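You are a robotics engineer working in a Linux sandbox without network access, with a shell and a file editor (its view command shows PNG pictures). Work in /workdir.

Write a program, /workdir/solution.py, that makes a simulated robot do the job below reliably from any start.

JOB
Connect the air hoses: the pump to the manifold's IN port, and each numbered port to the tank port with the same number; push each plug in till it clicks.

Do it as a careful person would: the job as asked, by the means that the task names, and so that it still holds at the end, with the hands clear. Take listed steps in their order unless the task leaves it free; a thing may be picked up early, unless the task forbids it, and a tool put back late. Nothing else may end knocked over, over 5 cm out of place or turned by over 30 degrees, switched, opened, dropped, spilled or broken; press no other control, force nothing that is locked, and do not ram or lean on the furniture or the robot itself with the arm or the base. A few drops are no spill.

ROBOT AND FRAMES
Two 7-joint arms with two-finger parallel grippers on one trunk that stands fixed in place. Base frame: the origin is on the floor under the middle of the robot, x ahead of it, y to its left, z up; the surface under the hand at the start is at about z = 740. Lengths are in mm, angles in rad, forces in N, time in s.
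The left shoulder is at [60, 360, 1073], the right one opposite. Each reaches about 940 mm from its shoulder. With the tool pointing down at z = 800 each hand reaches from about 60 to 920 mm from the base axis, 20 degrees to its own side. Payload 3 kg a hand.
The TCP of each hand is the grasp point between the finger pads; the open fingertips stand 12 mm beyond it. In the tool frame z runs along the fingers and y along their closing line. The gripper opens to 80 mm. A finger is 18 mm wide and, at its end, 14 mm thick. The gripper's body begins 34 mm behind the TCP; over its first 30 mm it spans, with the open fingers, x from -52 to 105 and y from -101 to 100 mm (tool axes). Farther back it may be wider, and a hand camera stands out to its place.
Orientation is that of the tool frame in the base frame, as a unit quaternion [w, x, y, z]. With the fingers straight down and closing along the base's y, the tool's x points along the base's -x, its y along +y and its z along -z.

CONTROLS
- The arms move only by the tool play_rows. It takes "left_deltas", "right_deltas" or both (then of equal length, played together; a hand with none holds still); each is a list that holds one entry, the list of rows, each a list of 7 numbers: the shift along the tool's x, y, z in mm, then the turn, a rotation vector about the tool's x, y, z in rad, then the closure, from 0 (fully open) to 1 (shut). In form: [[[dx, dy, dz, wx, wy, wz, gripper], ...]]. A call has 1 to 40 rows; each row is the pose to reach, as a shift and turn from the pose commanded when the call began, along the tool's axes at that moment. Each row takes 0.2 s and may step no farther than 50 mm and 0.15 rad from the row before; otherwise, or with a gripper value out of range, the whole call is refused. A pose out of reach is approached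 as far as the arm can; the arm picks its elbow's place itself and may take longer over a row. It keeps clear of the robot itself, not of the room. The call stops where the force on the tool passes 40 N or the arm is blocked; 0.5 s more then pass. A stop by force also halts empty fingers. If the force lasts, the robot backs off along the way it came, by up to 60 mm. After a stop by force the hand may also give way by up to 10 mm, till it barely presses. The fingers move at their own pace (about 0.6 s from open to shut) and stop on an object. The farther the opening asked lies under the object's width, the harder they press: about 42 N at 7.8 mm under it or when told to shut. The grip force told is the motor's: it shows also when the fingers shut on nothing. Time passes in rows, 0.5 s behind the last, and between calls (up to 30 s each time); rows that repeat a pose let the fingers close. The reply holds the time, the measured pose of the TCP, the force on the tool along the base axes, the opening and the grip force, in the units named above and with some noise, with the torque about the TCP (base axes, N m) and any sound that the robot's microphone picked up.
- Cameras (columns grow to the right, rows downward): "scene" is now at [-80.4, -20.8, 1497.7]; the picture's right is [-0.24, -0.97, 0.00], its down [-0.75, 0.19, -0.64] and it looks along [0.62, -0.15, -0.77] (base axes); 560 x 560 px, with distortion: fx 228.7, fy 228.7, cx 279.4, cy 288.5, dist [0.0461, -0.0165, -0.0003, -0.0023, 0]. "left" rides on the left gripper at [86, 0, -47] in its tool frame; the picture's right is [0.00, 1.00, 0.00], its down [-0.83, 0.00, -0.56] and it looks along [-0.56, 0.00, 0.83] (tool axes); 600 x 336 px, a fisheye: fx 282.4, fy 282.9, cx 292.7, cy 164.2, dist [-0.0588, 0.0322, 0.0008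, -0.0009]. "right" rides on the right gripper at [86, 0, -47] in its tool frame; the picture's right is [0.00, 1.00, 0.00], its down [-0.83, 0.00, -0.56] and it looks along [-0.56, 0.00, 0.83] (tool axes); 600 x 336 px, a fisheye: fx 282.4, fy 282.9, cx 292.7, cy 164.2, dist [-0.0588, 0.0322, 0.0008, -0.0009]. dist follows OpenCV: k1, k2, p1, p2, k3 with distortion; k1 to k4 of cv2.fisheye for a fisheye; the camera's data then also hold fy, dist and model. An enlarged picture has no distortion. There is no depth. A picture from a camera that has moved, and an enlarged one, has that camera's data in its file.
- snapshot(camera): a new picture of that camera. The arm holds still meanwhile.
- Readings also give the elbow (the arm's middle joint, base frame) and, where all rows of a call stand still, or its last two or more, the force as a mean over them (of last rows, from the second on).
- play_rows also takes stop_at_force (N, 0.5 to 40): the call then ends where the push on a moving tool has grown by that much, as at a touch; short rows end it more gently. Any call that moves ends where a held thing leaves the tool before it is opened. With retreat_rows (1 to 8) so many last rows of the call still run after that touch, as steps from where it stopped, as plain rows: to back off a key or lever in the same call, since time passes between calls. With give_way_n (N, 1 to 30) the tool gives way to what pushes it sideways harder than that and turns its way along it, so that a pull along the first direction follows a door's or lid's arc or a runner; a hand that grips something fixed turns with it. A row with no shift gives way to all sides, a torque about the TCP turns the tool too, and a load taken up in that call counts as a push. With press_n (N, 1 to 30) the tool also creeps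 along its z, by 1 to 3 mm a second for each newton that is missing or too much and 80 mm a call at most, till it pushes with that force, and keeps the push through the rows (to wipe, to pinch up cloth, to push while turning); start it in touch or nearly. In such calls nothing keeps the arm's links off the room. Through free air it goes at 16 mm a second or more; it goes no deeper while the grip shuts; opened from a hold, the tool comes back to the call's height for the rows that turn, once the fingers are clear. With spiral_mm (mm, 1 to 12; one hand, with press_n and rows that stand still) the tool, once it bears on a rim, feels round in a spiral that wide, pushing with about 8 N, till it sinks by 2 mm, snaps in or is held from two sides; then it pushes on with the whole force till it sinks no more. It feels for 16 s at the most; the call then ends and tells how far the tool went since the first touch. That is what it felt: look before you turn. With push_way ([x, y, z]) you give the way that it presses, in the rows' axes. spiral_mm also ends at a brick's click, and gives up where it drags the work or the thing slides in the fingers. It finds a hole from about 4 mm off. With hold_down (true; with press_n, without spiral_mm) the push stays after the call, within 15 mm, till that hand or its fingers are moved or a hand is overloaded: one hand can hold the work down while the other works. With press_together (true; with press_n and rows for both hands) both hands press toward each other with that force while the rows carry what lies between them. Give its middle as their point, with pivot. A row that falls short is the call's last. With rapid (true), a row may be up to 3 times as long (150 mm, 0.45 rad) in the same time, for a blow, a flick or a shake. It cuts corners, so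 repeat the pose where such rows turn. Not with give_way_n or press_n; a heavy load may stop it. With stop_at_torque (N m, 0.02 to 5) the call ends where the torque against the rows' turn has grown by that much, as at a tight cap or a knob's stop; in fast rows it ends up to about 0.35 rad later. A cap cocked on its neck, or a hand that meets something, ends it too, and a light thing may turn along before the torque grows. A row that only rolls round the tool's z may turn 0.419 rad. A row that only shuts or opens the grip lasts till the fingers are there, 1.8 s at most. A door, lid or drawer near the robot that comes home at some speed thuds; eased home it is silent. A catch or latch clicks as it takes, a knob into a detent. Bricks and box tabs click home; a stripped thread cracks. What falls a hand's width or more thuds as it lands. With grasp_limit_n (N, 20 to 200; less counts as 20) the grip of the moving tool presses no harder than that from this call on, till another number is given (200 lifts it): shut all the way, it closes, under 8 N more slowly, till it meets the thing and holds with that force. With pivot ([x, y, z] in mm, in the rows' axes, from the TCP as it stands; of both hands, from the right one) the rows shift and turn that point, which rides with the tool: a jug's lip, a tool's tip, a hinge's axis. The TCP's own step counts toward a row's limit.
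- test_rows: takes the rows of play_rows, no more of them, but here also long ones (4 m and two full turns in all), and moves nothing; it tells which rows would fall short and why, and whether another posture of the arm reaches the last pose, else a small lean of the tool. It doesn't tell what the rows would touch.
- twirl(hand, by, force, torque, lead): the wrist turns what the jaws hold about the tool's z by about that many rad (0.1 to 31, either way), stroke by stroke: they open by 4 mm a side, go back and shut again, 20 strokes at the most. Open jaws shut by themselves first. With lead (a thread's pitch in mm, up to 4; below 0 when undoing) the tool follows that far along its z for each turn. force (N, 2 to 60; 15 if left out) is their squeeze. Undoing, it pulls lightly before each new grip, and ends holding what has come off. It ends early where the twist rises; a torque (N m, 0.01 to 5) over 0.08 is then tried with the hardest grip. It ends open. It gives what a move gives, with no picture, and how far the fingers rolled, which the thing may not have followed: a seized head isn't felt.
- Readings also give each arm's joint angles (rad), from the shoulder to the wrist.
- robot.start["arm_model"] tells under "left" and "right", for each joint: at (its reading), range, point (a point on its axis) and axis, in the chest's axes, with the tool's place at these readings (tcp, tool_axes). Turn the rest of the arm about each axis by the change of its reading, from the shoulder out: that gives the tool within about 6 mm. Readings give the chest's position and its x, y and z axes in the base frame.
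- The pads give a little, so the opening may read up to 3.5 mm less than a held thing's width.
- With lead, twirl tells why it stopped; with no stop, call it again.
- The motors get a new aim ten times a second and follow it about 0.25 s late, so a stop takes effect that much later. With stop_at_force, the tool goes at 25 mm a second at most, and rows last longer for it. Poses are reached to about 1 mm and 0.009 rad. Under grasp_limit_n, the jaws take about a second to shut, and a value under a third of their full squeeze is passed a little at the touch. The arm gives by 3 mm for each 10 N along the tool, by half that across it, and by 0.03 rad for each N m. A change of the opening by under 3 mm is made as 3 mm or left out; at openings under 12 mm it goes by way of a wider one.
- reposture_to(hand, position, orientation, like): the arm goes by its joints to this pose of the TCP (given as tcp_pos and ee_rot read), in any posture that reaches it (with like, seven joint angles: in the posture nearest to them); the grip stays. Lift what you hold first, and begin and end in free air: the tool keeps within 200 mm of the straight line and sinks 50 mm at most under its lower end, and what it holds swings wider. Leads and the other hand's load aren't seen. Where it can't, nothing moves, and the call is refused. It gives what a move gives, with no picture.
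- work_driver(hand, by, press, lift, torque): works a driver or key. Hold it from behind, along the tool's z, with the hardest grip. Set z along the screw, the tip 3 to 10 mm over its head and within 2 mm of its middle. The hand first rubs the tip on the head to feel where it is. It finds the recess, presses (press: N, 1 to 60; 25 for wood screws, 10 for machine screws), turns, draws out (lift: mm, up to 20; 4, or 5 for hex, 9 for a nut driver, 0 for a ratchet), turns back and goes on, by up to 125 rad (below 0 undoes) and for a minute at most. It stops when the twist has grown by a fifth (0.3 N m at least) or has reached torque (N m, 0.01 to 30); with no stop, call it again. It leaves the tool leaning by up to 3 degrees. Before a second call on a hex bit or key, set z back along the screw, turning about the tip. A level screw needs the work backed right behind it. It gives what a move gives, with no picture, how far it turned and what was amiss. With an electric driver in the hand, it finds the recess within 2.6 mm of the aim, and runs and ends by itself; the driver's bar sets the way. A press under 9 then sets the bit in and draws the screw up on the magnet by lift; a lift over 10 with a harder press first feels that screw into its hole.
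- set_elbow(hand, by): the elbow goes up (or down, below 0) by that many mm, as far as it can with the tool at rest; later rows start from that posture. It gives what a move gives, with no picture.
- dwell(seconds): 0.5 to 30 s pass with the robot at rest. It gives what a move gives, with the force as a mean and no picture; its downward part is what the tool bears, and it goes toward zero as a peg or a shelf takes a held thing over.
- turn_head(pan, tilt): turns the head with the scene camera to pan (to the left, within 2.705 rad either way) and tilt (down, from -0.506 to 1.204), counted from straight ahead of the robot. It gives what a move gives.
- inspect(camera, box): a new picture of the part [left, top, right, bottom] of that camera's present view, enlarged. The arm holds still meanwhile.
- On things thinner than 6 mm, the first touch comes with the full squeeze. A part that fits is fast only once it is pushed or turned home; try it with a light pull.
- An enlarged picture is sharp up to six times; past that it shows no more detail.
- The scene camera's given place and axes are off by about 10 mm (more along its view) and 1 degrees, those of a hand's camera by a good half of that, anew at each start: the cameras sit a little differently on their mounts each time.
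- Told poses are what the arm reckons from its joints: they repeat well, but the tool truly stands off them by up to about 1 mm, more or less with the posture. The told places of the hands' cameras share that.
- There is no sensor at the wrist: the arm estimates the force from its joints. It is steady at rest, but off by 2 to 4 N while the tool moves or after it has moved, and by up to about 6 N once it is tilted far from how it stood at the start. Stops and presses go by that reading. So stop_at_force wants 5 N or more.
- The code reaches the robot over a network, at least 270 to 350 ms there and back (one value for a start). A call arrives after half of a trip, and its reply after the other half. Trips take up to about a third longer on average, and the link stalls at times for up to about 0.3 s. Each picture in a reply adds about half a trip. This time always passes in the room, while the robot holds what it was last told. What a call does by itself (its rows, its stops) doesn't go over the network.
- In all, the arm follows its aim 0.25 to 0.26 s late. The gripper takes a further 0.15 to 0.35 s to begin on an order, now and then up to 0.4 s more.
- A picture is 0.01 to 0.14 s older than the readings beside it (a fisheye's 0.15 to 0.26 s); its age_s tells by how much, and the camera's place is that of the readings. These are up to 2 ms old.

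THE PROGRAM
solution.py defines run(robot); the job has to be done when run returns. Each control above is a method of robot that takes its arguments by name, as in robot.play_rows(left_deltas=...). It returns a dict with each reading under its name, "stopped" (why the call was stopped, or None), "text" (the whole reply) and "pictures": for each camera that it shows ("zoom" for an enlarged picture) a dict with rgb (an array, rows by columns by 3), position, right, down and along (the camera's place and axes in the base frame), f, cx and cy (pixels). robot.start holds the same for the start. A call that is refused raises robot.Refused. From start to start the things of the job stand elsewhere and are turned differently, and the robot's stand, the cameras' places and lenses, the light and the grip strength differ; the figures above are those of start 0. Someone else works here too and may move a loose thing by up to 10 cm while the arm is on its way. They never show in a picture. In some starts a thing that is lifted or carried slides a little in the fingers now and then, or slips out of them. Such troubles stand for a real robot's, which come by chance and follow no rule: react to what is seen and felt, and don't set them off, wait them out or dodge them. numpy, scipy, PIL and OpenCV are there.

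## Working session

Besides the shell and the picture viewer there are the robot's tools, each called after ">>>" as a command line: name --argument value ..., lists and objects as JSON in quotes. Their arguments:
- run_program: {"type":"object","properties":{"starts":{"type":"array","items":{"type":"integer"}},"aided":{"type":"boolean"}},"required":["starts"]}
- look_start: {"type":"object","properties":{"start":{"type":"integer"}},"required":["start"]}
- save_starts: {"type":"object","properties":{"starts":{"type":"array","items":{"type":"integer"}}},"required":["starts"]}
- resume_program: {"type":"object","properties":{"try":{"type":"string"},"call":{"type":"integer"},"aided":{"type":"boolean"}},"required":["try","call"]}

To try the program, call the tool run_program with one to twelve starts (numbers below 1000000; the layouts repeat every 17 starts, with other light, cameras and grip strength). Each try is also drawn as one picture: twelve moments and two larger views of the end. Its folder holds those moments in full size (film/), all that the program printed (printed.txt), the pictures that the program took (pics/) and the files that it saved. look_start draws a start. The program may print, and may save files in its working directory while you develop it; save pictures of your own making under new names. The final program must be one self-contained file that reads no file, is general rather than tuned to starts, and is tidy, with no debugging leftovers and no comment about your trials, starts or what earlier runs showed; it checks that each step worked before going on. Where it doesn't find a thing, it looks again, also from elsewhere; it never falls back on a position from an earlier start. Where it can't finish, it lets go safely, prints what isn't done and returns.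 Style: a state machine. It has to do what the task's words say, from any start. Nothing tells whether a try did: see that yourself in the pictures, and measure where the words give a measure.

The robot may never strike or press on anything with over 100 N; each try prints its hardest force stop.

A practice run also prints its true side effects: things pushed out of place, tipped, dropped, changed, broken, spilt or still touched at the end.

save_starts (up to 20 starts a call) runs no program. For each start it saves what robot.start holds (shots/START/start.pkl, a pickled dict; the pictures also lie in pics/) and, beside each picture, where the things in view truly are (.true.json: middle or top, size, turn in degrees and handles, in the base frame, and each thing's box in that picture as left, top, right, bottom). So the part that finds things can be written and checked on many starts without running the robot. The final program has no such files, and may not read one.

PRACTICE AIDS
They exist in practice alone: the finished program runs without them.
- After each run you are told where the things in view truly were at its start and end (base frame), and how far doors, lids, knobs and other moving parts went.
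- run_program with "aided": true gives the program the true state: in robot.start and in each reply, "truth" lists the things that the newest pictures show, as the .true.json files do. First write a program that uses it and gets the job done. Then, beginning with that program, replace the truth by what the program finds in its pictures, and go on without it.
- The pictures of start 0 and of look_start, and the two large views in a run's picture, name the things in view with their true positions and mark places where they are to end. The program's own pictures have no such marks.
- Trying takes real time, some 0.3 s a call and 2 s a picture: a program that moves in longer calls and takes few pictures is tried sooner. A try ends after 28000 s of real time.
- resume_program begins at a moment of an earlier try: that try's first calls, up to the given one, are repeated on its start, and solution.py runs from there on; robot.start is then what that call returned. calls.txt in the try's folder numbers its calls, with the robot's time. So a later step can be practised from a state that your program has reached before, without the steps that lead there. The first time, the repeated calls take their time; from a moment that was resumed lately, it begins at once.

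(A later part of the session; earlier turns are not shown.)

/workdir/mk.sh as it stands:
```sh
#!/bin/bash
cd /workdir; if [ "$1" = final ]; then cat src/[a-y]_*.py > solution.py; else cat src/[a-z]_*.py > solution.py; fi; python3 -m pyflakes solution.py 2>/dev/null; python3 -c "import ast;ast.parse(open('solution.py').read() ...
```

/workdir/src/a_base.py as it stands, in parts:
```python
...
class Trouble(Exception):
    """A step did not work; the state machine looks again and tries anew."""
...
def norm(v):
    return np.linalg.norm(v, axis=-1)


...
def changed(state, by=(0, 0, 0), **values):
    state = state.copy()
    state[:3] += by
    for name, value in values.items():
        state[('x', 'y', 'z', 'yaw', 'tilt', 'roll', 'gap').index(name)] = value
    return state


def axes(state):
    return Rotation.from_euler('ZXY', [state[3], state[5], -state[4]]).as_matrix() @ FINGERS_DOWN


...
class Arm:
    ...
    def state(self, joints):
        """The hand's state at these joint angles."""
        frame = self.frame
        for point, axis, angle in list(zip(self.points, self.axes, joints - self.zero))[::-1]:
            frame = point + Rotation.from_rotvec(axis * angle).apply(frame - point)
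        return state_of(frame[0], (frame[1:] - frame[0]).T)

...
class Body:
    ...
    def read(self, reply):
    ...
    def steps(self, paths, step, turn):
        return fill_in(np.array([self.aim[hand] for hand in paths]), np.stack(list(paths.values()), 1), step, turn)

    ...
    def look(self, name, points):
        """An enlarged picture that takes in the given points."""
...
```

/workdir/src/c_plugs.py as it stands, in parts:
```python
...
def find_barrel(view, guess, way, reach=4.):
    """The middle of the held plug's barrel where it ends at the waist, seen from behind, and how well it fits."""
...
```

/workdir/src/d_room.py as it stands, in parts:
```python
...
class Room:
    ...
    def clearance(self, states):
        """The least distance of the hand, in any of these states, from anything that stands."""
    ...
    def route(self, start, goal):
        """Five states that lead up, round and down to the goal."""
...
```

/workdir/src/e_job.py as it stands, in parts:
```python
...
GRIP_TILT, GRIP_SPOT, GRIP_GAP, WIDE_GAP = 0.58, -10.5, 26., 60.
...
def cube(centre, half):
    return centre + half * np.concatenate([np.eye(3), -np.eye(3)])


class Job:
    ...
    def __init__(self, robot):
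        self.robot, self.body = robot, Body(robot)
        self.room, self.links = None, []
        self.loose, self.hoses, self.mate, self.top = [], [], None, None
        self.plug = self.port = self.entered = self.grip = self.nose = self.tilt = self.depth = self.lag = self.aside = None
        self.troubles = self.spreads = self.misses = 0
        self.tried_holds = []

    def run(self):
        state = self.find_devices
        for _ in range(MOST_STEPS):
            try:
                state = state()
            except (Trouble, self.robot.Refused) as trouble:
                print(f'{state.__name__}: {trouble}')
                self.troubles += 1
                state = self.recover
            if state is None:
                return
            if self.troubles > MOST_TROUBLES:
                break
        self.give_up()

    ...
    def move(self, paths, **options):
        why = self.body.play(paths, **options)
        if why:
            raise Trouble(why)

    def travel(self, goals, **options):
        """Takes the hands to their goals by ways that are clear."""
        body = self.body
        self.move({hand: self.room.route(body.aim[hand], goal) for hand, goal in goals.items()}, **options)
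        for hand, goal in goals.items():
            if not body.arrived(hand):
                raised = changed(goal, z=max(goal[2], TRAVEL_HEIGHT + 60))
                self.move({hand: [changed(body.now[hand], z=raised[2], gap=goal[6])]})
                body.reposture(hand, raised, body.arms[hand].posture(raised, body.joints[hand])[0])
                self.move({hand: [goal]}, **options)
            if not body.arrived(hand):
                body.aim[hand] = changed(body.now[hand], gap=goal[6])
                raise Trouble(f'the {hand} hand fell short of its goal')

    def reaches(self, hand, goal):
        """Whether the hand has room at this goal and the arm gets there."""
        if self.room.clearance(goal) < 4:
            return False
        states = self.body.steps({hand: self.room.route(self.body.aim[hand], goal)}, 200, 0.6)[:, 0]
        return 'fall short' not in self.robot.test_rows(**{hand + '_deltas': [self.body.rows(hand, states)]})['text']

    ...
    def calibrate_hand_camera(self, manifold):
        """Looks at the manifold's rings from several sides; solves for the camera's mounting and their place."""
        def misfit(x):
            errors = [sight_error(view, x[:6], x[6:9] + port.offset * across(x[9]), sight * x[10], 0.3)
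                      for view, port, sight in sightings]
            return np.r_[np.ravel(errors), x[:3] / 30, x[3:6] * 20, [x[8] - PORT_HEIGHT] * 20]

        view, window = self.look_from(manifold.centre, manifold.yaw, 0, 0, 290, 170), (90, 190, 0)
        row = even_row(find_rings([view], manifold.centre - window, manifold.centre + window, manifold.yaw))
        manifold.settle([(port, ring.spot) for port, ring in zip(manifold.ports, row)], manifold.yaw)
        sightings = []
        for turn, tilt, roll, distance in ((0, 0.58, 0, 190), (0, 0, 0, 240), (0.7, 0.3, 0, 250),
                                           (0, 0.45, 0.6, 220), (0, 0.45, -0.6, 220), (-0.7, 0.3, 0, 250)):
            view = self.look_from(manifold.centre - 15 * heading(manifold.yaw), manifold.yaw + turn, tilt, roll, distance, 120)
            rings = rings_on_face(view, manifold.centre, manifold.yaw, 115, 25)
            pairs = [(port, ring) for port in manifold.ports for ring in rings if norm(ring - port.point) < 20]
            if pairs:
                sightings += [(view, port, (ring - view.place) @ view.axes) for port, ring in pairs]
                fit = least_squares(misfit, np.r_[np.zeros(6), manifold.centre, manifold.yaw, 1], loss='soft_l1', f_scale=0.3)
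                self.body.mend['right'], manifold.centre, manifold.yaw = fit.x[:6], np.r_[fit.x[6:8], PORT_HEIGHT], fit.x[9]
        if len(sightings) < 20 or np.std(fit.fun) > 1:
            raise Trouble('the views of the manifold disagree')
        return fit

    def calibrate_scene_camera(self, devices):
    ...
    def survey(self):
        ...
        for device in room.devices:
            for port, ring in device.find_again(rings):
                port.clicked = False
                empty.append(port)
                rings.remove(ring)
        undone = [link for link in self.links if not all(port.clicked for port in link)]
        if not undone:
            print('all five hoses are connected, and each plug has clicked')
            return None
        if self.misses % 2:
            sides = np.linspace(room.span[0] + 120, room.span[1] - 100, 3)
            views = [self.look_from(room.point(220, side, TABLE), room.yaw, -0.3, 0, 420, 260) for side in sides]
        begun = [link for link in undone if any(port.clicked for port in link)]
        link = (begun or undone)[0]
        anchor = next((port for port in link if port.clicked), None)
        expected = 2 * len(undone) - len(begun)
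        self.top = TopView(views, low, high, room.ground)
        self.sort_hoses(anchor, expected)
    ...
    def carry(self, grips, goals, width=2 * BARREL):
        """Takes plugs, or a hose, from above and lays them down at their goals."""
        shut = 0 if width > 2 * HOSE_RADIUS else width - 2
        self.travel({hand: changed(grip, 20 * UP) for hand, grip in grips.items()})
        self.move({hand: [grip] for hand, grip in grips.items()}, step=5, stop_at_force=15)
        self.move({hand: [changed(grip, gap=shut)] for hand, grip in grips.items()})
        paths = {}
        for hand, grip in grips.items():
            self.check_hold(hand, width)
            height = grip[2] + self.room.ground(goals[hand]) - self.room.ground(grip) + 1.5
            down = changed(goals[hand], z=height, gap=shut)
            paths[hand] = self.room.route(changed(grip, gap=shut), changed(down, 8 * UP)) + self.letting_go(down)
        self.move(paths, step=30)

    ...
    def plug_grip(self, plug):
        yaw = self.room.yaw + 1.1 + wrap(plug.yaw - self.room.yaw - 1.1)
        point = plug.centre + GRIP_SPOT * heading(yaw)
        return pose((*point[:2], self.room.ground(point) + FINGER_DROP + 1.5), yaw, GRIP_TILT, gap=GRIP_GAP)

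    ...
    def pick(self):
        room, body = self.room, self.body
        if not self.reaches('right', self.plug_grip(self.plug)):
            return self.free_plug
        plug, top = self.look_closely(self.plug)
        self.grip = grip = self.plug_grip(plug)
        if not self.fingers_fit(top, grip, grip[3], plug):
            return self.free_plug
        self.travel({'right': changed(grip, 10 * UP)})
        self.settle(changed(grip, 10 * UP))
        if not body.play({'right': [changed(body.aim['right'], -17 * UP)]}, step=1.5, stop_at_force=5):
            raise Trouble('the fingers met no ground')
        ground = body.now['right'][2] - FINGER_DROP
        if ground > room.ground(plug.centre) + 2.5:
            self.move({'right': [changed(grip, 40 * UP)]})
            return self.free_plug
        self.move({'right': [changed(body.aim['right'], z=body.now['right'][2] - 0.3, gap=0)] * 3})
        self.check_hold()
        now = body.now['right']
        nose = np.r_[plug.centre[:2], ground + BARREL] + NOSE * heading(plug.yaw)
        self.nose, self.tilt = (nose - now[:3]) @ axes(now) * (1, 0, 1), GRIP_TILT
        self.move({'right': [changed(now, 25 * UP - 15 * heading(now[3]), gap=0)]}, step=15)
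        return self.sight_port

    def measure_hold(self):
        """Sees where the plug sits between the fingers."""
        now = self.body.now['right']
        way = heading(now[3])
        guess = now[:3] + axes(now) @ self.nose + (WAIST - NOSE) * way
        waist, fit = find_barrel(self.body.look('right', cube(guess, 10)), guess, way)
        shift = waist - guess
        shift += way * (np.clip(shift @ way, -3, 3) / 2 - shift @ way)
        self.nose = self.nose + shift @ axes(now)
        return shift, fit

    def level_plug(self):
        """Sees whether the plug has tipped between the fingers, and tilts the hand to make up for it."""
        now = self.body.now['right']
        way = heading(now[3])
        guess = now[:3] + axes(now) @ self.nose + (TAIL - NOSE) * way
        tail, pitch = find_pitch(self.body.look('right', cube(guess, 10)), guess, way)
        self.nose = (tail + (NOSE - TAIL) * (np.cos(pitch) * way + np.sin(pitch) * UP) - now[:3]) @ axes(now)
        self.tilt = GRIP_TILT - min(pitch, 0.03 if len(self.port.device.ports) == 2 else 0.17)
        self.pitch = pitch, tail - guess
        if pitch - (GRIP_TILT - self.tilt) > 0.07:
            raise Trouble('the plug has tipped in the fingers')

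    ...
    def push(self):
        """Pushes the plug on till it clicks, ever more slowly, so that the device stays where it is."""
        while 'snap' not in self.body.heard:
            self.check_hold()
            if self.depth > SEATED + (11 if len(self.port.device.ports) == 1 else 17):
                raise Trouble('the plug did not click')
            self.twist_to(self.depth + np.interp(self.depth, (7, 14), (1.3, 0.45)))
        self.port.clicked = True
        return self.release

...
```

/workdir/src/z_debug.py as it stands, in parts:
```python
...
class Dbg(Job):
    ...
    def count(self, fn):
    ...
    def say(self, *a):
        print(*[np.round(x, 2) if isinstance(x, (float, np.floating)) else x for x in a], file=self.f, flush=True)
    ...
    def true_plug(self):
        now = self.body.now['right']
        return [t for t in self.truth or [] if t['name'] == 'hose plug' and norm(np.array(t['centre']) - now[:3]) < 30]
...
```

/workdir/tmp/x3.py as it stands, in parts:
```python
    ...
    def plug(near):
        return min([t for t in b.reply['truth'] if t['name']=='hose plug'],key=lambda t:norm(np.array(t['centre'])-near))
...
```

```bash
cd /workdir && sed -n 280,295p src/e_job.py && cat src/d_room.py && cat src/z_debug.py && cat tmp/faults.py
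```

```text
            return self.survey
        goals, shift = {}, (room.span[0] + 45 - room.side(grips['right'])) * (lane > room.mat_edge)
        for hand, plug in plugs.items():
            turn = wrap(room.yaw + (np.pi / 2 if hand == 'left' else -np.pi / 2) - plug.yaw)
            goals[hand] = pose(room.point(lane, room.side(grips[hand]) + shift, 0), grips[hand][3] + turn)
        self.carry(grips, goals)
        return self.survey

    def carry(self, grips, goals, width=2 * BARREL):
        """Takes plugs, or a hose, from above and lays them down at their goals."""
        shut = 0 if width > 2 * HOSE_RADIUS else width - 2
        self.travel({hand: changed(grip, 20 * UP) for hand, grip in grips.items()})
        self.move({hand: [grip] for hand, grip in grips.items()}, step=5, stop_at_force=15)
        self.move({hand: [changed(grip, gap=shut)] for hand, grip in grips.items()})
        paths = {}
        for hand, grip in grips.items():


# ---------------------------------------------------------------- devices

PORT_PITCH, TANK_PITCH = 44., 84.
# Width, depth and height of the pump, a tank and the manifold, by their number of ports.
SIZES = {1: (75, 90, 68), 2: (170, 90, 155), 5: (250, 74, 62)}


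class Ring:
    """The ring round an empty port, as the scene camera sees it."""

    def __init__(self, view, centre, yaw):
        self.view, self.yaw = view, yaw
        self.sight = (centre - view.place) @ view.axes
        self.spot = view.hit(view.project(centre), UP * PORT_HEIGHT)
        self.tint = tint(view, centre, yaw)
        side, up = np.meshgrid(np.arange(-11, 11.1, 0.5), np.arange(-36, -13, 0.5))
        self.label = view.sample(centre + side[..., None] * across(yaw) + up[..., None] * UP).min(2)

    def likeness(self, other):
        """How well the numbers under two rings agree, and their colours."""
        digits = cv2.matchTemplate(self.label, other.label[4:-4, 4:-4], cv2.TM_CCOEFF_NORMED).max()
        return digits - 0.3 * norm(self.tint - other.tint)


def find_rings(views, low, high, yaw):
    x, y = np.meshgrid(np.arange(low[0], high[0], 1.5), np.arange(low[1], high[1], 1.5))
    grid = np.stack([x, y, np.full_like(x, PORT_HEIGHT)], -1)
    found = []
    for view in views:
        for i, j in peaks(ring_score(view, grid, yaw), 0.2, 15)[:12]:
            centre, turn, share = fit_ring(view, grid[i, j], yaw, free_yaw=True)
            if share > 0.7 and view.shows(centre, 14):
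                found.append((norm(view.project(centre) - view.rgb.shape[0] / 2), Ring(view, centre, turn)))
    rings = []
    for _, ring in sorted(found, key=lambda item: item[0]):
        if all(norm(ring.spot - other.spot) > 15 for other in rings):
            rings.append(ring)
    return sorted(rings, key=lambda ring: ring.spot[1])


class Port:
    def __init__(self, device, offset, ring):
        self.device, self.offset, self.ring = device, offset, ring
        self.clicked = False

    @property
    def point(self):
        return self.device.centre + self.offset * across(self.device.yaw)

    def along(self, depth):
        """The point on the port's axis that lies `depth` inside the device's face."""
        return self.point + depth * heading(self.device.yaw)


class Device:
    """A box with a row of ports on its face; heading(yaw) leads into the ports."""

    def __init__(self, name, rings, pitch=0.):
        self.name = name
        self.ports = [Port(self, (i - (len(rings) - 1) / 2) * pitch, ring) for i, ring in enumerate(rings)]
        self.settle([(port, port.ring.spot) for port in self.ports], rings[0].yaw)

    def settle(self, sightings, yaw):
        """Takes its place from pairs of a port and where that was seen."""
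        (first, a), (last, b) = sightings[0], sightings[-1]
        if first is not last:
            yaw = np.arctan2(*((b - a) * np.sign(last.offset - first.offset))[1::-1]) - np.pi / 2
        self.yaw = wrap(yaw)
        self.centre = np.mean([spot - port.offset * across(yaw) for port, spot in sightings], 0)

    def find_again(self, rings):
        """Moves to where most of its rings are seen; returns the pairs of port and ring."""
        def matches(centre, yaw):
            return [(port, ring) for port in self.ports for ring in rings
                    if norm(ring.tint - port.ring.tint) < 0.12
                    and norm(centre + port.offset * across(yaw) - ring.spot) < 10]

        places = [(ring.spot - port.offset * across(ring.yaw), ring.yaw)
                  for port in self.ports for ring in rings if not port.clicked]
        places = [(self.centre, self.yaw)] + [p for p in places if norm(p[0] - self.centre) < 125]
        seen = matches(*max(places, key=lambda p: len(matches(*p)) - norm(p[0] - self.centre) / 200))
        if seen and max(norm(port.point - ring.spot) for port, ring in seen) > 3:
            self.settle([(port, ring.spot) for port, ring in seen], seen[0][1].yaw)
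        return seen


def even_row(rings):
    """The five rings that follow each other at the manifold's pitch."""
    def unevenness(row):
        return abs(norm(np.diff([ring.spot for ring in row], axis=0)) - PORT_PITCH).max()

    row = min((rings[i:i + 5] for i in range(len(rings) - 4)), key=unevenness, default=None)
    if row is None or unevenness(row) > 6:
        raise Trouble('the manifold is not in sight')
    return row


def recognise(rings):
    """The devices, manifold first, and the pairs of ports that are to be joined."""
    def colourfulness(ring):
        return np.ptp(ring.tint)

    if len(rings) != 10:
        raise Trouble(f'{len(rings)} ports are in sight, not ten')
    row = even_row(rings)
    others = [ring for ring in rings if ring not in row]
    outlet = min(others, key=colourfulness)
    others.remove(outlet)
    if max(abs(norm(others[i].spot - others[i + 1].spot) - TANK_PITCH) for i in (0, 2)) > 9:
        raise Trouble('the two tanks are not in sight')
    manifold, pump = Device('manifold', row, PORT_PITCH), Device('pump', [outlet])
    tanks = [Device('right tank', others[:2], TANK_PITCH), Device('left tank', others[2:], TANK_PITCH)]
    inlet = min(manifold.ports, key=lambda port: colourfulness(port.ring))
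    numbered, tank_ports = [p for p in manifold.ports if p is not inlet], tanks[0].ports + tanks[1].ports
    pairs = linear_sum_assignment([[-a.ring.likeness(b.ring) for b in tank_ports] for a in numbered])
    links = [(numbered[i], tank_ports[j]) for i, j in zip(*pairs)] + [(inlet, pump.ports[0])]
    links = [sorted(link, key=lambda port: port.point[1]) for link in links]
    return [manifold, pump, *tanks], sorted(links, key=lambda link: -norm(link[0].point - link[1].point))


# ---------------------------------------------------------------- room for the hands

def block(x, y, z, spacing=12):
    """Points that fill a box."""
    ranges = [np.linspace(low, high, int((high - low) / spacing) + 2) for low, high in (x, y, z)]
    return np.stack(np.meshgrid(*ranges), -1).reshape(-1, 3)


HAND_SHAPE = np.concatenate([
    block((-20, 20), (-101, 101), (-60, -34)), block((-31, 31), (-101, 101), (-110, -60), 20),
    block((-52, -29), (-45, 45), (-83, -46)), block((-50, 50), (-50, 50), (-260, -115), 30),
    [(x, y, z) for x, z in ((71, -63), (92, -50), (105, -70), (86, -83)) for y in (-14, 0, 14)]])
FINGER_SHAPE = np.array([(x, y, z) for x in (-9, 9) for z, thick in ((12, 14), (0, 16), (-17, 21)) for y in (0, thick)])
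TRAVEL_HEIGHT = TABLE + 85.


class Room:
    """The row of devices, the mat before them, and what the hands must keep clear of."""

    def __init__(self, devices):
        self.devices = devices
        self.origin, self.yaw = devices[0].centre.copy(), devices[0].yaw
        self.forward, self.leftward = heading(self.yaw), across(self.yaw)
        reach = [self.side(d.centre) + sign * SIZES[len(d.ports)][0] / 2 for d in devices for sign in (-1, 1)]
        self.span = min(reach), max(reach)
        self.mat_edge = 0.

    def front(self, points):
        """How far points lie in front of the devices' faces."""
        return (self.origin - points[..., :3]) @ self.forward

    def side(self, points):
        return (points[..., :3] - self.origin) @ self.leftward

    def point(self, front, side, height):
        front, side, height = (np.asarray(v, float)[..., None] for v in (front, side, height))
        return self.origin - front * self.forward + side * self.leftward + (height - self.origin[2]) * UP

    def ground(self, points):
        return TABLE + MAT_THICKNESS * (self.front(points) < self.mat_edge)

    def find_mat(self, view):
        """Finds the mat's front edge as the sharpest lasting change of colour."""
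        fronts, sides = np.arange(110., 380), np.arange(-120., 120, 3)
        colours = np.log(view.sample(self.point(fronts[:, None], sides, TABLE + MAT_THICKNESS / 2)) + 10)
        profile = median_filter(np.median(colours, 1), (21, 1), mode='nearest')
        steps = [norm(profile[i - 8:i].mean(0) - profile[i:i + 8].mean(0)) for i in range(8, len(fronts) - 8)]
        self.mat_edge = fronts[8 + np.argmax(steps)]

    def boxes(self):
        """Middle, yaw and half sizes of the devices, the plugs in them, and the clutter beside them."""
        for device in self.devices:
            width, depth, height = SIZES[len(device.ports)]
            middle = device.centre + heading(device.yaw) * depth / 2
            yield np.r_[middle[:2], TABLE], device.yaw, (depth / 2, width / 2, height + MAT_THICKNESS)
            for port in device.ports:
                if port.clicked:
                    yield port.along(-18), device.yaw, (18, BARREL, BARREL)
        for side in (self.span[0] - 225, self.span[1] + 225):
            yield self.point(0, side, TABLE), self.yaw, (180, 200, 68)

    def clearance(self, states):
        """The least distance of the hand, in any of these states, from anything that stands."""
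        clouds = []
        for state in np.reshape(states, (-1, 7)):
            finger = FINGER_SHAPE + (0, max(state[6], 12) / 2, 0)
            clouds.append(state[:3] + np.concatenate([HAND_SHAPE, finger, finger * (1, -1, 1)]) @ axes(state).T)
        cloud = np.concatenate(clouds)
        return min((abs((cloud - middle) @ np.array([heading(yaw), across(yaw), UP]).T) - half).max(1).min()
                   for middle, yaw, half in self.boxes())

    def route(self, start, goal):
        """Five states that lead up, round and down to the goal."""
        wanted = min(15, self.clearance(start), self.clearance(goal)) - 1
        for rise, back in ((0, 0), (0, 140), (40, 140), (110, 140), (200, 220)):
            raised = [changed(s, z=max(s[2], TRAVEL_HEIGHT + rise)) for s in (start, goal)]
            backed = [changed(s, -self.forward * max(0, back - self.front(s))) for s in raised]
            path = [raised[0], backed[0], backed[1], raised[1], goal]
            if self.clearance(fill_in(start[None], np.array(path)[:, None], 15, 0.1)) >= wanted:
                return path
        raise Trouble('the hand has no free way')


# ======================================================== debugging only
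import pickle
np.set_printoptions(precision=1, suppress=True, linewidth=250)
MOST_TROUBLES = 5
class Dbg(Job):
    def __init__(self, robot):
        self.f = open('log.txt', 'w'); self.truth = None; self.calls = 0
        for name in ('inspect','play_rows','reposture_to','test_rows','snapshot','turn_head'):
            setattr(robot, name, self.count(getattr(robot, name)))
        super().__init__(robot)
        for name in ('survey','spread','pick','sight_port','push','release','free_plug','recover','find_devices','line_up','take_at_port'):
            if hasattr(self, name): setattr(self, name, self.wrap(name, getattr(self, name)))
    def count(self, fn):
        def g(**k):
            self.calls += 1
            if self.calls > 1200: raise SystemError('too many calls')
            r = fn(**k); self.truth = r.get('truth', self.truth)
            if r.get('stopped') and 'stop_at_force' not in k: self.say('   STOP', self.calls, r['stopped'][:150])
            if 'like' in k and self.nose is None: self.say('   repost', self.calls, k['hand'])
            h = [l for l in r['text'].splitlines() if l.startswith('heard') and 'snap' not in l]
            if h: self.say('   HEARD', self.calls, h)
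            return r
        return g
    def say(self, *a):
        print(*[np.round(x, 2) if isinstance(x, (float, np.floating)) else x for x in a], file=self.f, flush=True)
    def calibrate_hand_camera(self, m):
        fit = super().calibrate_hand_camera(m); self.say('cal', len(fit.fun), np.std(fit.fun)); return fit
    def wrap(self, name, fn):
        def g():
            self.say('>>', name, self.calls, self.body.reply['t'], *([self.port.device.name, self.port.offset] if name == 'push' else []))
            if name == 'push': self.dev0 = self.dev()
            try: r = fn()
            except Exception as e:
                self.say('!!', repr(e), self.body.now['right'], self.body.force['right'], self.body.joints['right']); raise
            if name == 'survey':
                f = lambda p: p and (int(self.room.front(p.centre)), int(self.room.side(p.centre)), int(np.degrees(p.yaw)))
                self.say('hoses', len(self.loose), [[f(p) for p in h] for h in self.hoses], 'mate', f(self.mate))
            return r
        g.__name__ = name
        return g
    def true_plug(self):
        now = self.body.now['right']
        return [t for t in self.truth or [] if t['name'] == 'hose plug' and norm(np.array(t['centre']) - now[:3]) < 30]
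    def measure_hold(self):
        shift, fit = super().measure_hold(); now = self.body.now['right']; t = self.true_plug()
        self.say('   hold', shift, fit, 'nose', axes(now) @ self.nose, now[6], *(['true-model', np.array(t[0]['centre']) - (now[:3] + axes(now) @ self.nose - 20 * heading(now[3])), t[0]['tilt']] if t else []), self.body.joints['right'])
        return shift, fit
    def level_plug(self):
        try: super().level_plug()
        finally:
            now = self.body.now['right']; t = self.true_plug(); p = self.pitch[0]
            self.say('   pitch', np.degrees(p), self.pitch[1], *(['true', t[0]['tilt'] - 90, np.array(t[0]['centre']) - (now[:3] + axes(now) @ self.nose - 20 * (heading(now[3]) + p * UP))] if t else []))
    def carry(self, grips, goals, width=13):
        if len(grips) == 1: self.say('   carry', width, {h: (int(self.room.front(g)), int(self.room.side(g)), int(np.degrees(g[3]))) for h, g in grips.items()}, {h: (int(self.room.front(g)), int(self.room.side(g)), int(np.degrees(g[3]))) for h, g in goals.items()})
        super().carry(grips, goals, width)
    def dev(self):
        return [t['centre'][:2] + [t['yaw']] for t in self.truth or [] if 'hose' not in t['name'] and 'mat' not in t['name'] and norm(np.array(t['centre'][:2]) - self.port.device.centre[:2]) < 70]
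    def twist_to(self, depth):
        super().twist_to(depth)
        b = self.body; now = b.now['right']
        self.say('     ', depth, now[:3] + axes(now) @ self.nose - self.port.point, b.force['right'], self.dev(), [t['tilt'] for t in self.true_plug()], b.joints['right'][4:6], b.heard)
def run(robot):
    Dbg(robot).run()
MOST_TROUBLES = 10
class Faulty(Dbg):
    fired = ()
    def due(self, n):
        done = sum(p.clicked for l in self.links for p in l)
        if done in n and done not in self.fired:
            self.fired += (done,); self.say('   FAULT', done); return True
    def drop(self):
        a = self.body.aim['right']; self.body.play({'right': [changed(a, gap=70)] * 3}); self.body.play({'right': [changed(a, 30 * UP, gap=70), changed(a, 30 * UP, gap=0)]})
        raise Trouble('injected drop')
    def travel(self, goals, **o):
        super().travel(goals, **o)
        if self.nose is not None and self.holds('right') and self.due(DROP_BEFORE): self.drop()
    def measure_hold(self):
        if self.due(DROP_STAND): self.drop()
        return super().measure_hold()
    def twist_to(self, depth):
        super().twist_to(depth)
        if depth > 8 and self.due(LOSE):
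            a = self.body.aim['right']; self.body.play({'right': [changed(a, gap=26)] * 2 + [changed(a, 30 * UP, gap=26), changed(a, 30 * UP, gap=0)]})
            raise Trouble('injected loss')
def run(robot):
    Faulty(robot).run()
```

```bash
cd /workdir && cat src/b_rings.py src/c_plugs.py
```

```text
# ---------------------------------------------------------------- ports

PORT_HEIGHT = TABLE + 47.
RING_INNER, RING_OUTER = 7., 11.08


def circle(yaw, count):
    """Unit vectors round the axis heading(yaw)."""
    angle = np.linspace(0, 2 * np.pi, count, endpoint=False)[:, None]
    return np.cos(angle) * across(yaw) + np.sin(angle) * UP


def ring_score(view, centres, yaw):
    """How clearly a bright ring on a darker face stands at each of a grid of points."""
    bright = np.log(cv2.GaussianBlur(view.rgb.max(2).astype(np.float32), (0, 0), 0.6) + 25)
    contrast = []
    for way in circle(yaw, 12):
        inner, band, outer = (view.sample(centres + way * r, bright) for r in (5, 8.9, 13))
        contrast.append(band - np.maximum(inner, outer))
    return np.sort(contrast, 0)[1:6].mean(0) * view.shows(centres, 12)


def peaks(score, least, spacing):
    """Row and column of the local maxima, best first."""
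    top = cv2.dilate(score.astype(np.float32), np.ones((spacing, spacing), np.uint8))
    found = np.argwhere((score.astype(np.float32) >= top) & (score > least))
    return found[np.argsort(-score[tuple(found.T)])]


def edge_offsets(slope, offsets):
    """For each row of slopes, where the strongest edge lies."""
    weight = np.clip(slope - 0.5 * slope.max(1, keepdims=True), 0, None) + 1e-9
    return weight @ offsets / weight.sum(1)


def fit_ring(view, centre, yaw, free_yaw=False):
    """The ring's middle (its distance from its size), its yaw, and the share of it that fits."""
    image = cv2.GaussianBlur(view.rgb.astype(np.float32), (0, 0), 0.6)
    offsets = np.arange(-2, 2.01, 0.1)
    middle = (RING_INNER + RING_OUTER) / 2
    angle = np.linspace(0, 2 * np.pi, 60, endpoint=False)
    pixel = norm(centre - view.place) / view.focal[0]
    guess = centre
    for slack in (4, 2, 1, 1):
        ways = circle(yaw, len(angle))[:, None]
        colour = np.median(view.sample(centre + ways * middle, image), (0, 1))
        radii = []
        for radius, sign in ((RING_INNER, -1), (RING_OUTER, 1)):
            strip = view.sample(centre + ways * (radius + sign * offsets)[:, None], image)
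            step = colour - np.median(strip[:, -1], 0)
            slope = -np.gradient(strip @ step / (step @ step + 1), axis=1)
            radii.append(radius + sign * edge_offsets(slope, offsets))
        pixels = view.project(centre + ways[:, 0] * np.mean(radii, 0)[:, None])

        def misfit(change):
            moved = centre + change[:3]
            return norm(view.hit(pixels, moved, heading(yaw + free_yaw * change[3])) - moved) - middle

        tolerance = 0.1 + 0.3 * pixel
        fit = least_squares(lambda x: np.r_[misfit(x), 0.01 * x[:3], x[3]], np.zeros(4),
                            loss='cauchy', f_scale=tolerance * slack, x_scale=[1, 1, 1, 0.02], max_nfev=12)
        off = abs(misfit(fit.x))
        centre, yaw = centre + fit.x[:3], yaw + fit.x[3]
    width = radii[1] - radii[0] - (RING_OUTER - RING_INNER)
    sound = norm(centre - guess) < 0.25 * norm(guess - view.place)
    return centre, yaw, sound * np.mean((off < tolerance) & (abs(width) < 0.5 + pixel))


def tint(view, centre, yaw):
    """The ring's colour, apart from its brightness."""
    colour = np.median(view.sample(centre + 8.9 * circle(yaw, 24)[None]), (0, 1)) + 10
    return colour / colour.sum()


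def rings_on_face(view, centre, yaw, width, height=30):
    """The rings within a window of the upright plane through `centre`."""
    side, up = np.meshgrid(np.arange(-width, width, 1.), np.arange(-height, height, 1.))
    grid = centre + side[..., None] * across(yaw) + up[..., None] * UP
    fits = [fit_ring(view, grid[i, j], yaw) for i, j in peaks(ring_score(view, grid, yaw), 0.15, 21)[:6]]
    return [found for found, _, share in fits if share > 0.55]


def sight_error(view, mend, point, seen, depth_weight):
    """How far a camera with this mend would see `point` from where it saw it (camera axes)."""
    local = Rotation.from_rotvec(mend[3:]).inv().apply((point - view.told_place) @ view.told_axes - mend[:3])
    way, error = seen / norm(seen), local - seen
    return error - (1 - depth_weight) * way * (error @ way)


# ---------------------------------------------------------------- plugs and hoses

# Along the plug from its middle toward the nose, and its radii.
TAIL, WAIST, SHOULDER, NOSE = -20., -14., 11., 20.
MOUTH_RADIUS, TAIL_RADIUS, BARREL, NOSE_RADIUS = 2.5, 4.2, 6.5, 2.75
HOSE_RADIUS, HOSE_LENGTH = 3., 500.
MAT_THICKNESS = 5.


def paleness(view):
    return np.log(cv2.GaussianBlur(view.rgb[..., ::2].min(2).astype(np.float32), (0, 0), 0.6) + 20)


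def greenness(view):
    """0 to 1: how much each pixel has the hoses' colour, whatever the light's cast."""
    level = np.log(cv2.GaussianBlur(view.rgb.astype(np.float32), (0, 0), 0.6) + 10)
    over_red, over_blue = level[..., 1] - level[..., 0], level[..., 1] - level[..., 2]
    over_red, over_blue = over_red - np.median(over_red), over_blue - np.median(over_blue)
    return np.clip((np.minimum(over_red, 2 * over_blue) - 0.15) / 0.25, 0, 1)


def plug_outline(view, centre, yaw):
    """Points on a lying plug's outline as the view sees it, from its middle, and the outward normals."""
    way = heading(yaw)
    side = np.cross(way, centre - view.place)
    side /= norm(side)
    near = np.cross(way, side)
    along = np.r_[-18, -16, np.arange(-12, 10, 3), 14, 16, 18]
    radius = np.where(along > SHOULDER, NOSE_RADIUS, np.interp(along, [TAIL, WAIST], [TAIL_RADIUS, BARREL]))
    points = [along[:, None] * way + sign * radius[:, None] * side for sign in (1, -1)]
    normals = [np.tile(sign * side, (len(along), 1)) for sign in (1, -1)]
    for end, rim, spots in ((TAIL, TAIL_RADIUS, np.linspace(-2, 2, 6)), (SHOULDER, BARREL, (-5.2, -4.6, -4, 4, 4.6, 5.2))):
        spots = np.array(spots, float)[:, None]
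        facing = (view.place - centre) @ way * end > 0
        bulge = np.sqrt(rim**2 - spots**2) * (-1 if facing and end > 0 else 1)
        points.append(end * way + spots * side + bulge * near)
        normals.append(np.tile(np.sign(end) * way, (len(spots), 1)))
    return np.concatenate(points), np.concatenate(normals)


def fit_plug(view, pale, centre, yaw):
    """Lays a plug's outline on the picture's edges; returns its middle, its yaw and how well it fits."""
    pixel = norm(centre - view.place) / view.focal[0]
    span = np.arange(-3, 4)
    for step in (1.5, 0.5, 0.17):
        shifts = np.array([[x, y, 0.] for x in span for y in span]) * step
        tries = []
        for turn in yaw + span * step / 14:
            points, normals = plug_outline(view, centre, turn)
            points, reach = centre + shifts[:, None] + points, normals * max(step, pixel, 0.3)
            contrast = view.sample(points - reach, pale) - view.sample(points + reach, pale)
            score = np.tanh(contrast / 0.25).mean(1)
            tries.append((score.max(), turn, centre + shifts[np.argmax(score)]))
        score, yaw, centre = max(tries, key=lambda t: t[0])
    return centre, wrap(yaw), score


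class Plug:
    """A plug that lies loose: its middle and the way its nose points."""

    def __init__(self, centre, yaw, fit=1.):
        self.centre, self.yaw, self.fit = centre, yaw, fit
        self.tail = centre + TAIL * heading(yaw)
        self.handle = centre - 1.5 * heading(yaw) + 8.5 * UP
        self.course = self.far_end = None


class TopView:
    """Pictures laid onto the work surface, one cell a millimetre."""

    def __init__(self, views, low, high, ground):
        self.views, self.low, self.ground = views, np.array(low[:2], float), ground
        self.pales = [paleness(view) for view in views]
        x, y = np.meshgrid(np.arange(low[0], high[0]), np.arange(low[1], high[1]), indexing='ij')
        grid = np.stack([x, y, x], -1).astype(float)
        grid[..., 2] = ground(grid) + HOSE_RADIUS
        self.green = np.max([view.sample(grid, greenness(view)) * view.shows(grid) for view in views], 0)

    def at(self, points, layer=None):
        """The greenness (or another layer) under these points; 0 outside."""
        layer = self.green if layer is None else layer
        cells = np.round(np.asarray(points)[..., :2] - self.low).astype(int)
        inside = np.all((cells >= 0) & (cells < layer.shape), -1)
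        return layer[cells[..., 0] * inside, cells[..., 1] * inside] * inside

    def best_view(self, point):
        return np.argmin([norm(view.project(point) / view.rgb.shape[1::-1] - 0.5) for view in self.views])

    def shadows(self, point):
        """Where each view shows a point that is off the ground."""
        return np.array([view.hit(view.project(point), UP * (TABLE + 8)) for view in self.views])

    def elbow_room(self, plug, plugs):
        """A layer with the distance from all but this plug and its hose."""
        def cells(points):
            return np.int32(np.asarray(points)[:, :2] - self.low)[:, ::-1].copy()

        bare = np.uint8(self.green < 0.5)
        cv2.polylines(bare, [cells(plug.course)], False, 1, 12)
        for other in plugs:
            if other is not plug:
                cv2.polylines(bare, [cells([other.tail, other.centre + NOSE * heading(other.yaw)])], False, 0, 13)
        return cv2.distanceTransform(bare, cv2.DIST_L2, 3)

    def hose_ends(self):
        """Places where a hose runs out, with the way it heads there."""
        spots = np.argwhere(self.green[::2, ::2] > 0.5) * 2 + self.low
        soft = cv2.GaussianBlur(self.green, (0, 0), 1.2)
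        yaws = np.linspace(-np.pi, np.pi, 36, endpoint=False)
        scores = []
        for yaw in yaws:
            way = heading(yaw)[:2]
            behind = np.min([self.at(spots - way * s, soft) for s in (0, 6, 12, 18)], 0)
            ahead = np.max([self.at(spots + 9 * heading(yaw + t)[:2], soft) for t in np.linspace(-1, 1, 7)], 0)
            scores.append(behind - ahead)
        best, ends = np.max(scores, 0), []
        for i in np.argsort(-best)[:np.sum(best > 0.4)]:
            if all(norm(spots[i] - spot) > 9 for spot, _ in ends):
                ends.append((spots[i], yaws[np.argmax([score[i] for score in scores])]))
        return ends

    def plugs(self, allowed=lambda spot: True):
        found = []
        for spot, yaw in [end for end in self.hose_ends() if allowed(end[0])][:40]:
            fits = []
            for turn in yaw + np.array([0, -0.45, 0.45]):
                centre = np.r_[spot, 0] + (1 - TAIL) * heading(turn)
                centre[2] = self.ground(centre) + BARREL
                k = self.best_view(centre)
                if self.views[k].shows(centre, 5):
                    fits.append(Plug(*fit_plug(self.views[k], self.pales[k], centre, turn)))
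            found += sorted(fits, key=lambda plug: -plug.fit)[:1]
        plugs = []
        for plug in sorted(found, key=lambda plug: -plug.fit):
            if plug.fit > 0.55 and all(norm(plug.centre - other.centre) > 11 for other in plugs):
                plugs.append(plug)
        return plugs

    def trace(self, start, yaw, goals):
        """Follows a hose, straight through crossings; returns its course and the goal it ends at, if any."""
        ridge = cv2.GaussianBlur(self.green, (0, 0), 1.5)
        along = np.arange(2., 37, 2)
        kinks, bends = (a.reshape(-1, 1) for a in np.meshgrid(np.linspace(-0.3, 0.3, 9), np.linspace(-0.045, 0.045, 19)))
        weight = np.exp(-along / 25) / np.exp(-along / 25).sum()
        course = [np.array(start[:2], float)]
        while len(course) * 4 < HOSE_LENGTH + 120:
            way = yaw + kinks + bends * along
            fan = course[-1] + 2 * np.cumsum(np.stack([np.cos(way), np.sin(way)], -1), 1)
            score = self.at(fan, ridge) @ weight - 0.8 * kinks[:, 0]**2 - 60 * bends[:, 0]**2
            best = np.argmax(score)
            for k, goal in enumerate(goals):
                if len(course) > 30 and norm(goal[:2] - fan[best, :4]).min() < 6:
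                    return np.array(course + [goal[:2]]), k
            if score[best] < 0.15:
                break
            course.append(fan[best, 1])
            yaw = way[best, 1]
        return np.array(course), None


def find_barrel(view, guess, way, reach=4.):
    """The middle of the held plug's barrel where it ends at the waist, seen from behind, and how well it fits."""
    side = np.cross(UP, way) / norm(np.cross(UP, way))
    up = np.cross(way, side)
    cell = 0.1
    span = np.arange(-120, 121) * cell
    grid = guess + span[None, :, None] * side + span[:, None, None] * up
    level = np.log(cv2.GaussianBlur(view.sample(grid), (0, 0), 1.2) + 15)
    slopes = [cv2.Sobel(level, cv2.CV_32F, *order) / 8 for order in ((1, 0), (0, 1))]
    green = cv2.dilate(view.sample(grid, greenness(view)), np.ones((7, 7), np.uint8))
    radii = BARREL * np.arange(0.9, 1.12, 0.005)
    inner = int(reach / cell)
    score = np.zeros((len(radii), 2 * inner + 1, 2 * inner + 1))
    angles = np.linspace(0, 2 * np.pi, 64, endpoint=False)
    for angle in angles:
        c, s = np.cos(angle), np.sin(angle)
        edge = np.tanh(norm(slopes[0] * c + slopes[1] * s) / 0.15) * (1 - green)
        for k, radius in enumerate(radii):
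            score[k] += cv2.getRectSubPix(edge.astype(np.float32), score.shape[1:], (120 + c * radius / cell, 120 + s * radius / cell))
    k, i, j = np.unravel_index(np.argmax(score), score.shape)
    seen = guess + cell * ((j - inner) * side + (i - inner) * up)
    return view.place + (seen - view.place) * BARREL / radii[k], score.max() / len(angles)


def find_pitch(view, tail, way):
    """The held plug's tail and how far its nose is raised, from its outline's height over the hose on a dark ground."""
    heights = np.arange(-1, 15, 0.05)
    grid = tail + heights[:, None, None] * UP + np.linspace(-1, 1, 9)[:, None] * np.cross(UP, way)
    level = np.log(cv2.GaussianBlur(view.sample(grid), (0, 0), 2).mean(1) + 15)
    axis = heights[np.argmin(np.gradient(level[:, 1] - level[:, 0]) * (abs(heights - MOUTH_RADIUS) < 2))] - MOUTH_RADIUS
    outline = heights[np.argmin(np.gradient(level[:, 0]) * (abs(heights - axis - 8.5) < 3.5))]
    pitches, rims = np.arange(-0.1, 0.35, 0.002), np.array([[WAIST], [SHOULDER]]) - TAIL
    distance, eye = (tail - view.place) @ way, (view.place - tail) @ UP
    expected = eye + ((axis + rims * np.sin(pitches) + BARREL - eye) * distance / (distance + rims)).max(0)
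    return tail + axis * UP, pitches[np.argmin(((expected - outline) / 0.15)**2 + (pitches / 0.035)**2)]
```

```bash
cd /workdir && python3 - <<'EOF'
import re
p='src/e_job.py'; s=open(p).read()
def rep(a,b,n=1):
    global s
    assert s.count(a)==n,(a,s.count(a))
    s=s.replace(a,b)
rep("""        if self.room.clearance(goal) < 4:
            return False
        states = self.body.steps({hand: self.room.route(self.body.aim[hand], goal)}, 200, 0.6)[:, 0]
""","""        path = self.room.clearance(goal) >= 4 and self.room.route(self.body.aim[hand], goal)
        if not path:
            return False
        states = self.body.steps({hand: path}, 200, 0.6)[:, 0]
""")
rep("""        self.move({hand: self.room.route(body.aim[hand], goal) for hand, goal in goals.items()}, **options)
""","""        self.move({hand: self.way(body.aim[hand], goal) for hand, goal in goals.items()}, **options)
""")
rep("""    def travel(self, goals, **options):
""","""    def way(self, start, goal):
        path = self.room.route(start, goal)
        if path is None:
            raise Trouble('the hand has no free way')
        return path

    def travel(self, goals, **options):
""")
rep("paths[hand] = self.room.route(changed(grip, gap=shut)","paths[hand] = self.way(changed(grip, gap=shut)")
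rep("""        self.plug = self.port = self.entered = self.grip = self.nose = self.tilt = self.depth = self.lag = self.aside = None
        self.troubles = self.spreads = self.misses = 0
        self.tried_holds = []
""","""        self.plug = self.port = self.entered = self.aside = None
        self.grip = self.nose = self.tilt = self.depth = self.lag = None
        self.troubles = self.spreads = self.misses = 0
        self.tried_picks, self.tried_holds = [], []
""")
rep("""            except (Trouble, self.robot.Refused) as trouble:
                print(f'{state.__name__}: {trouble}')
""","""            except Exception as trouble:
                print(f'{state.__name__}: {trouble}')
""")
rep("""        except (Trouble, self.robot.Refused) as trouble:
            print(f'the hands""","""        except Exception as trouble:
            print(f'the hands""")
rep("""        if not self.reaches('right', self.plug_grip(self.plug)):
            return self.free_plug
""","""        failures = sum(norm(self.plug.centre - tried) < 12 for tried in self.tried_picks)
        self.tried_picks.append(self.plug.centre)
        if failures % 3 == 2 or not self.reaches('right', self.plug_grip(self.plug)):
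            return self.free_plug
""")
rep("""        self.port.clicked = True
""","""        self.port.clicked, self.tried_picks = True, []
""")
rep("""            raise Trouble('the views of the manifold disagree')
        return fit
""","""            raise Trouble('the views of the manifold disagree')
""")
rep("""        waist, fit = find_barrel(self.body.look('right', cube(guess, 10)), guess, way)
        shift = waist - guess
""","""        shift = find_barrel(self.body.look('right', cube(guess, 10)), guess, way) - guess
""")
rep("""        return shift, fit
""","")
rep("""        self.pitch = pitch, tail - guess
""","")
open(p,'w').write(s)
p='src/d_room.py'; s=open(p).read()
rep('''"""Five states that lead up, round and down to the goal."""''','''"""Five states that lead up, round and down to the goal, or None where no way is clear."""''')
rep("""        raise Trouble('the hand has no free way')
""","""        return None
""")
open(p,'w').write(s)
p='src/c_plugs.py'; s=open(p).read()
rep("seen from behind, and how well it fits.","seen from behind.")
rep("BARREL / radii[k], score.max() / len(angles)","BARREL / radii[k]")
open(p,'w').write(s)
p='src/z_debug.py'; s=open(p).read()
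rep("raise SystemError('too many calls')","raise KeyboardInterrupt('too many calls')")
rep("""    def calibrate_hand_camera(self, m):
        fit = super().calibrate_hand_camera(m); self.say('cal', len(fit.fun), np.std(fit.fun)); return fit
""","""    def calibrate_hand_camera(self, m):
        super().calibrate_hand_camera(m); self.say('cal', self.body.mend['right'][:3], np.degrees(self.body.mend['right'][3:]))
""")
rep("""        shift, fit = super().measure_hold(); now = self.body.now['right']; t = self.true_plug()
        self.say('   hold', shift, fit, 'nose',""","""        old = self.nose; super().measure_hold(); now = self.body.now['right']; t = self.true_plug()
        self.say('   hold', axes(now) @ (self.nose - old), 'nose',""")
rep("""        return shift, fit
""","")
rep("""t = self.true_plug(); p = self.pitch[0]
            self.say('   pitch', np.degrees(p), self.pitch[1], *(""","""t = self.true_plug(); p = GRIP_TILT - self.tilt
            self.say('   pitch', np.degrees(p), *(""")
open(p,'w').write(s)
EOF
./mk.sh; awk 'length>120{print FILENAME": "FNR": "length}' src/[a-y]_*.py; python3 - <<'EOF'
import ast,re,glob
src=''.join(open(f).read() for f in sorted(glob.glob('/workdir/src/[a-y]_*.py')))
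t=ast.parse(src)
names=set()
for n in ast.walk(t):
    if isinstance(n,(ast.FunctionDef,ast.ClassDef)): names.add(n.name)
    if isinstance(n,ast.Name) and isinstance(n.ctx,ast.Store): names.add(n.id)
    if isinstance(n,ast.Attribute) and isinstance(n.ctx,ast.Store): names.add(n.attr)
    if isinstance(n,ast.alias): names.add(n.asname or n.name)
for n in sorted(names):
    if len(re.findall(r'\b'+n+r'\b',src))<2: print('once',n)
for n in ['force','reply','fit','troubles']: print(n,len(re.findall(r'\.'+n+r'\b',src)))
EOF
```

```text
src/c_plugs.py: 34: 123
src/c_plugs.py: 145: 121
src/c_plugs.py: 181: 135
src/e_job.py: 154: 127
src/e_job.py: 159: 126
src/e_job.py: 160: 124
src/e_job.py: 312: 126
src/e_job.py: 324: 126
src/e_job.py: 336: 122
src/e_job.py: 351: 127
src/e_job.py: 365: 123
src/e_job.py: 367: 133
src/e_job.py: 373: 125
force 2
reply 1
fit 4
troubles 5
```

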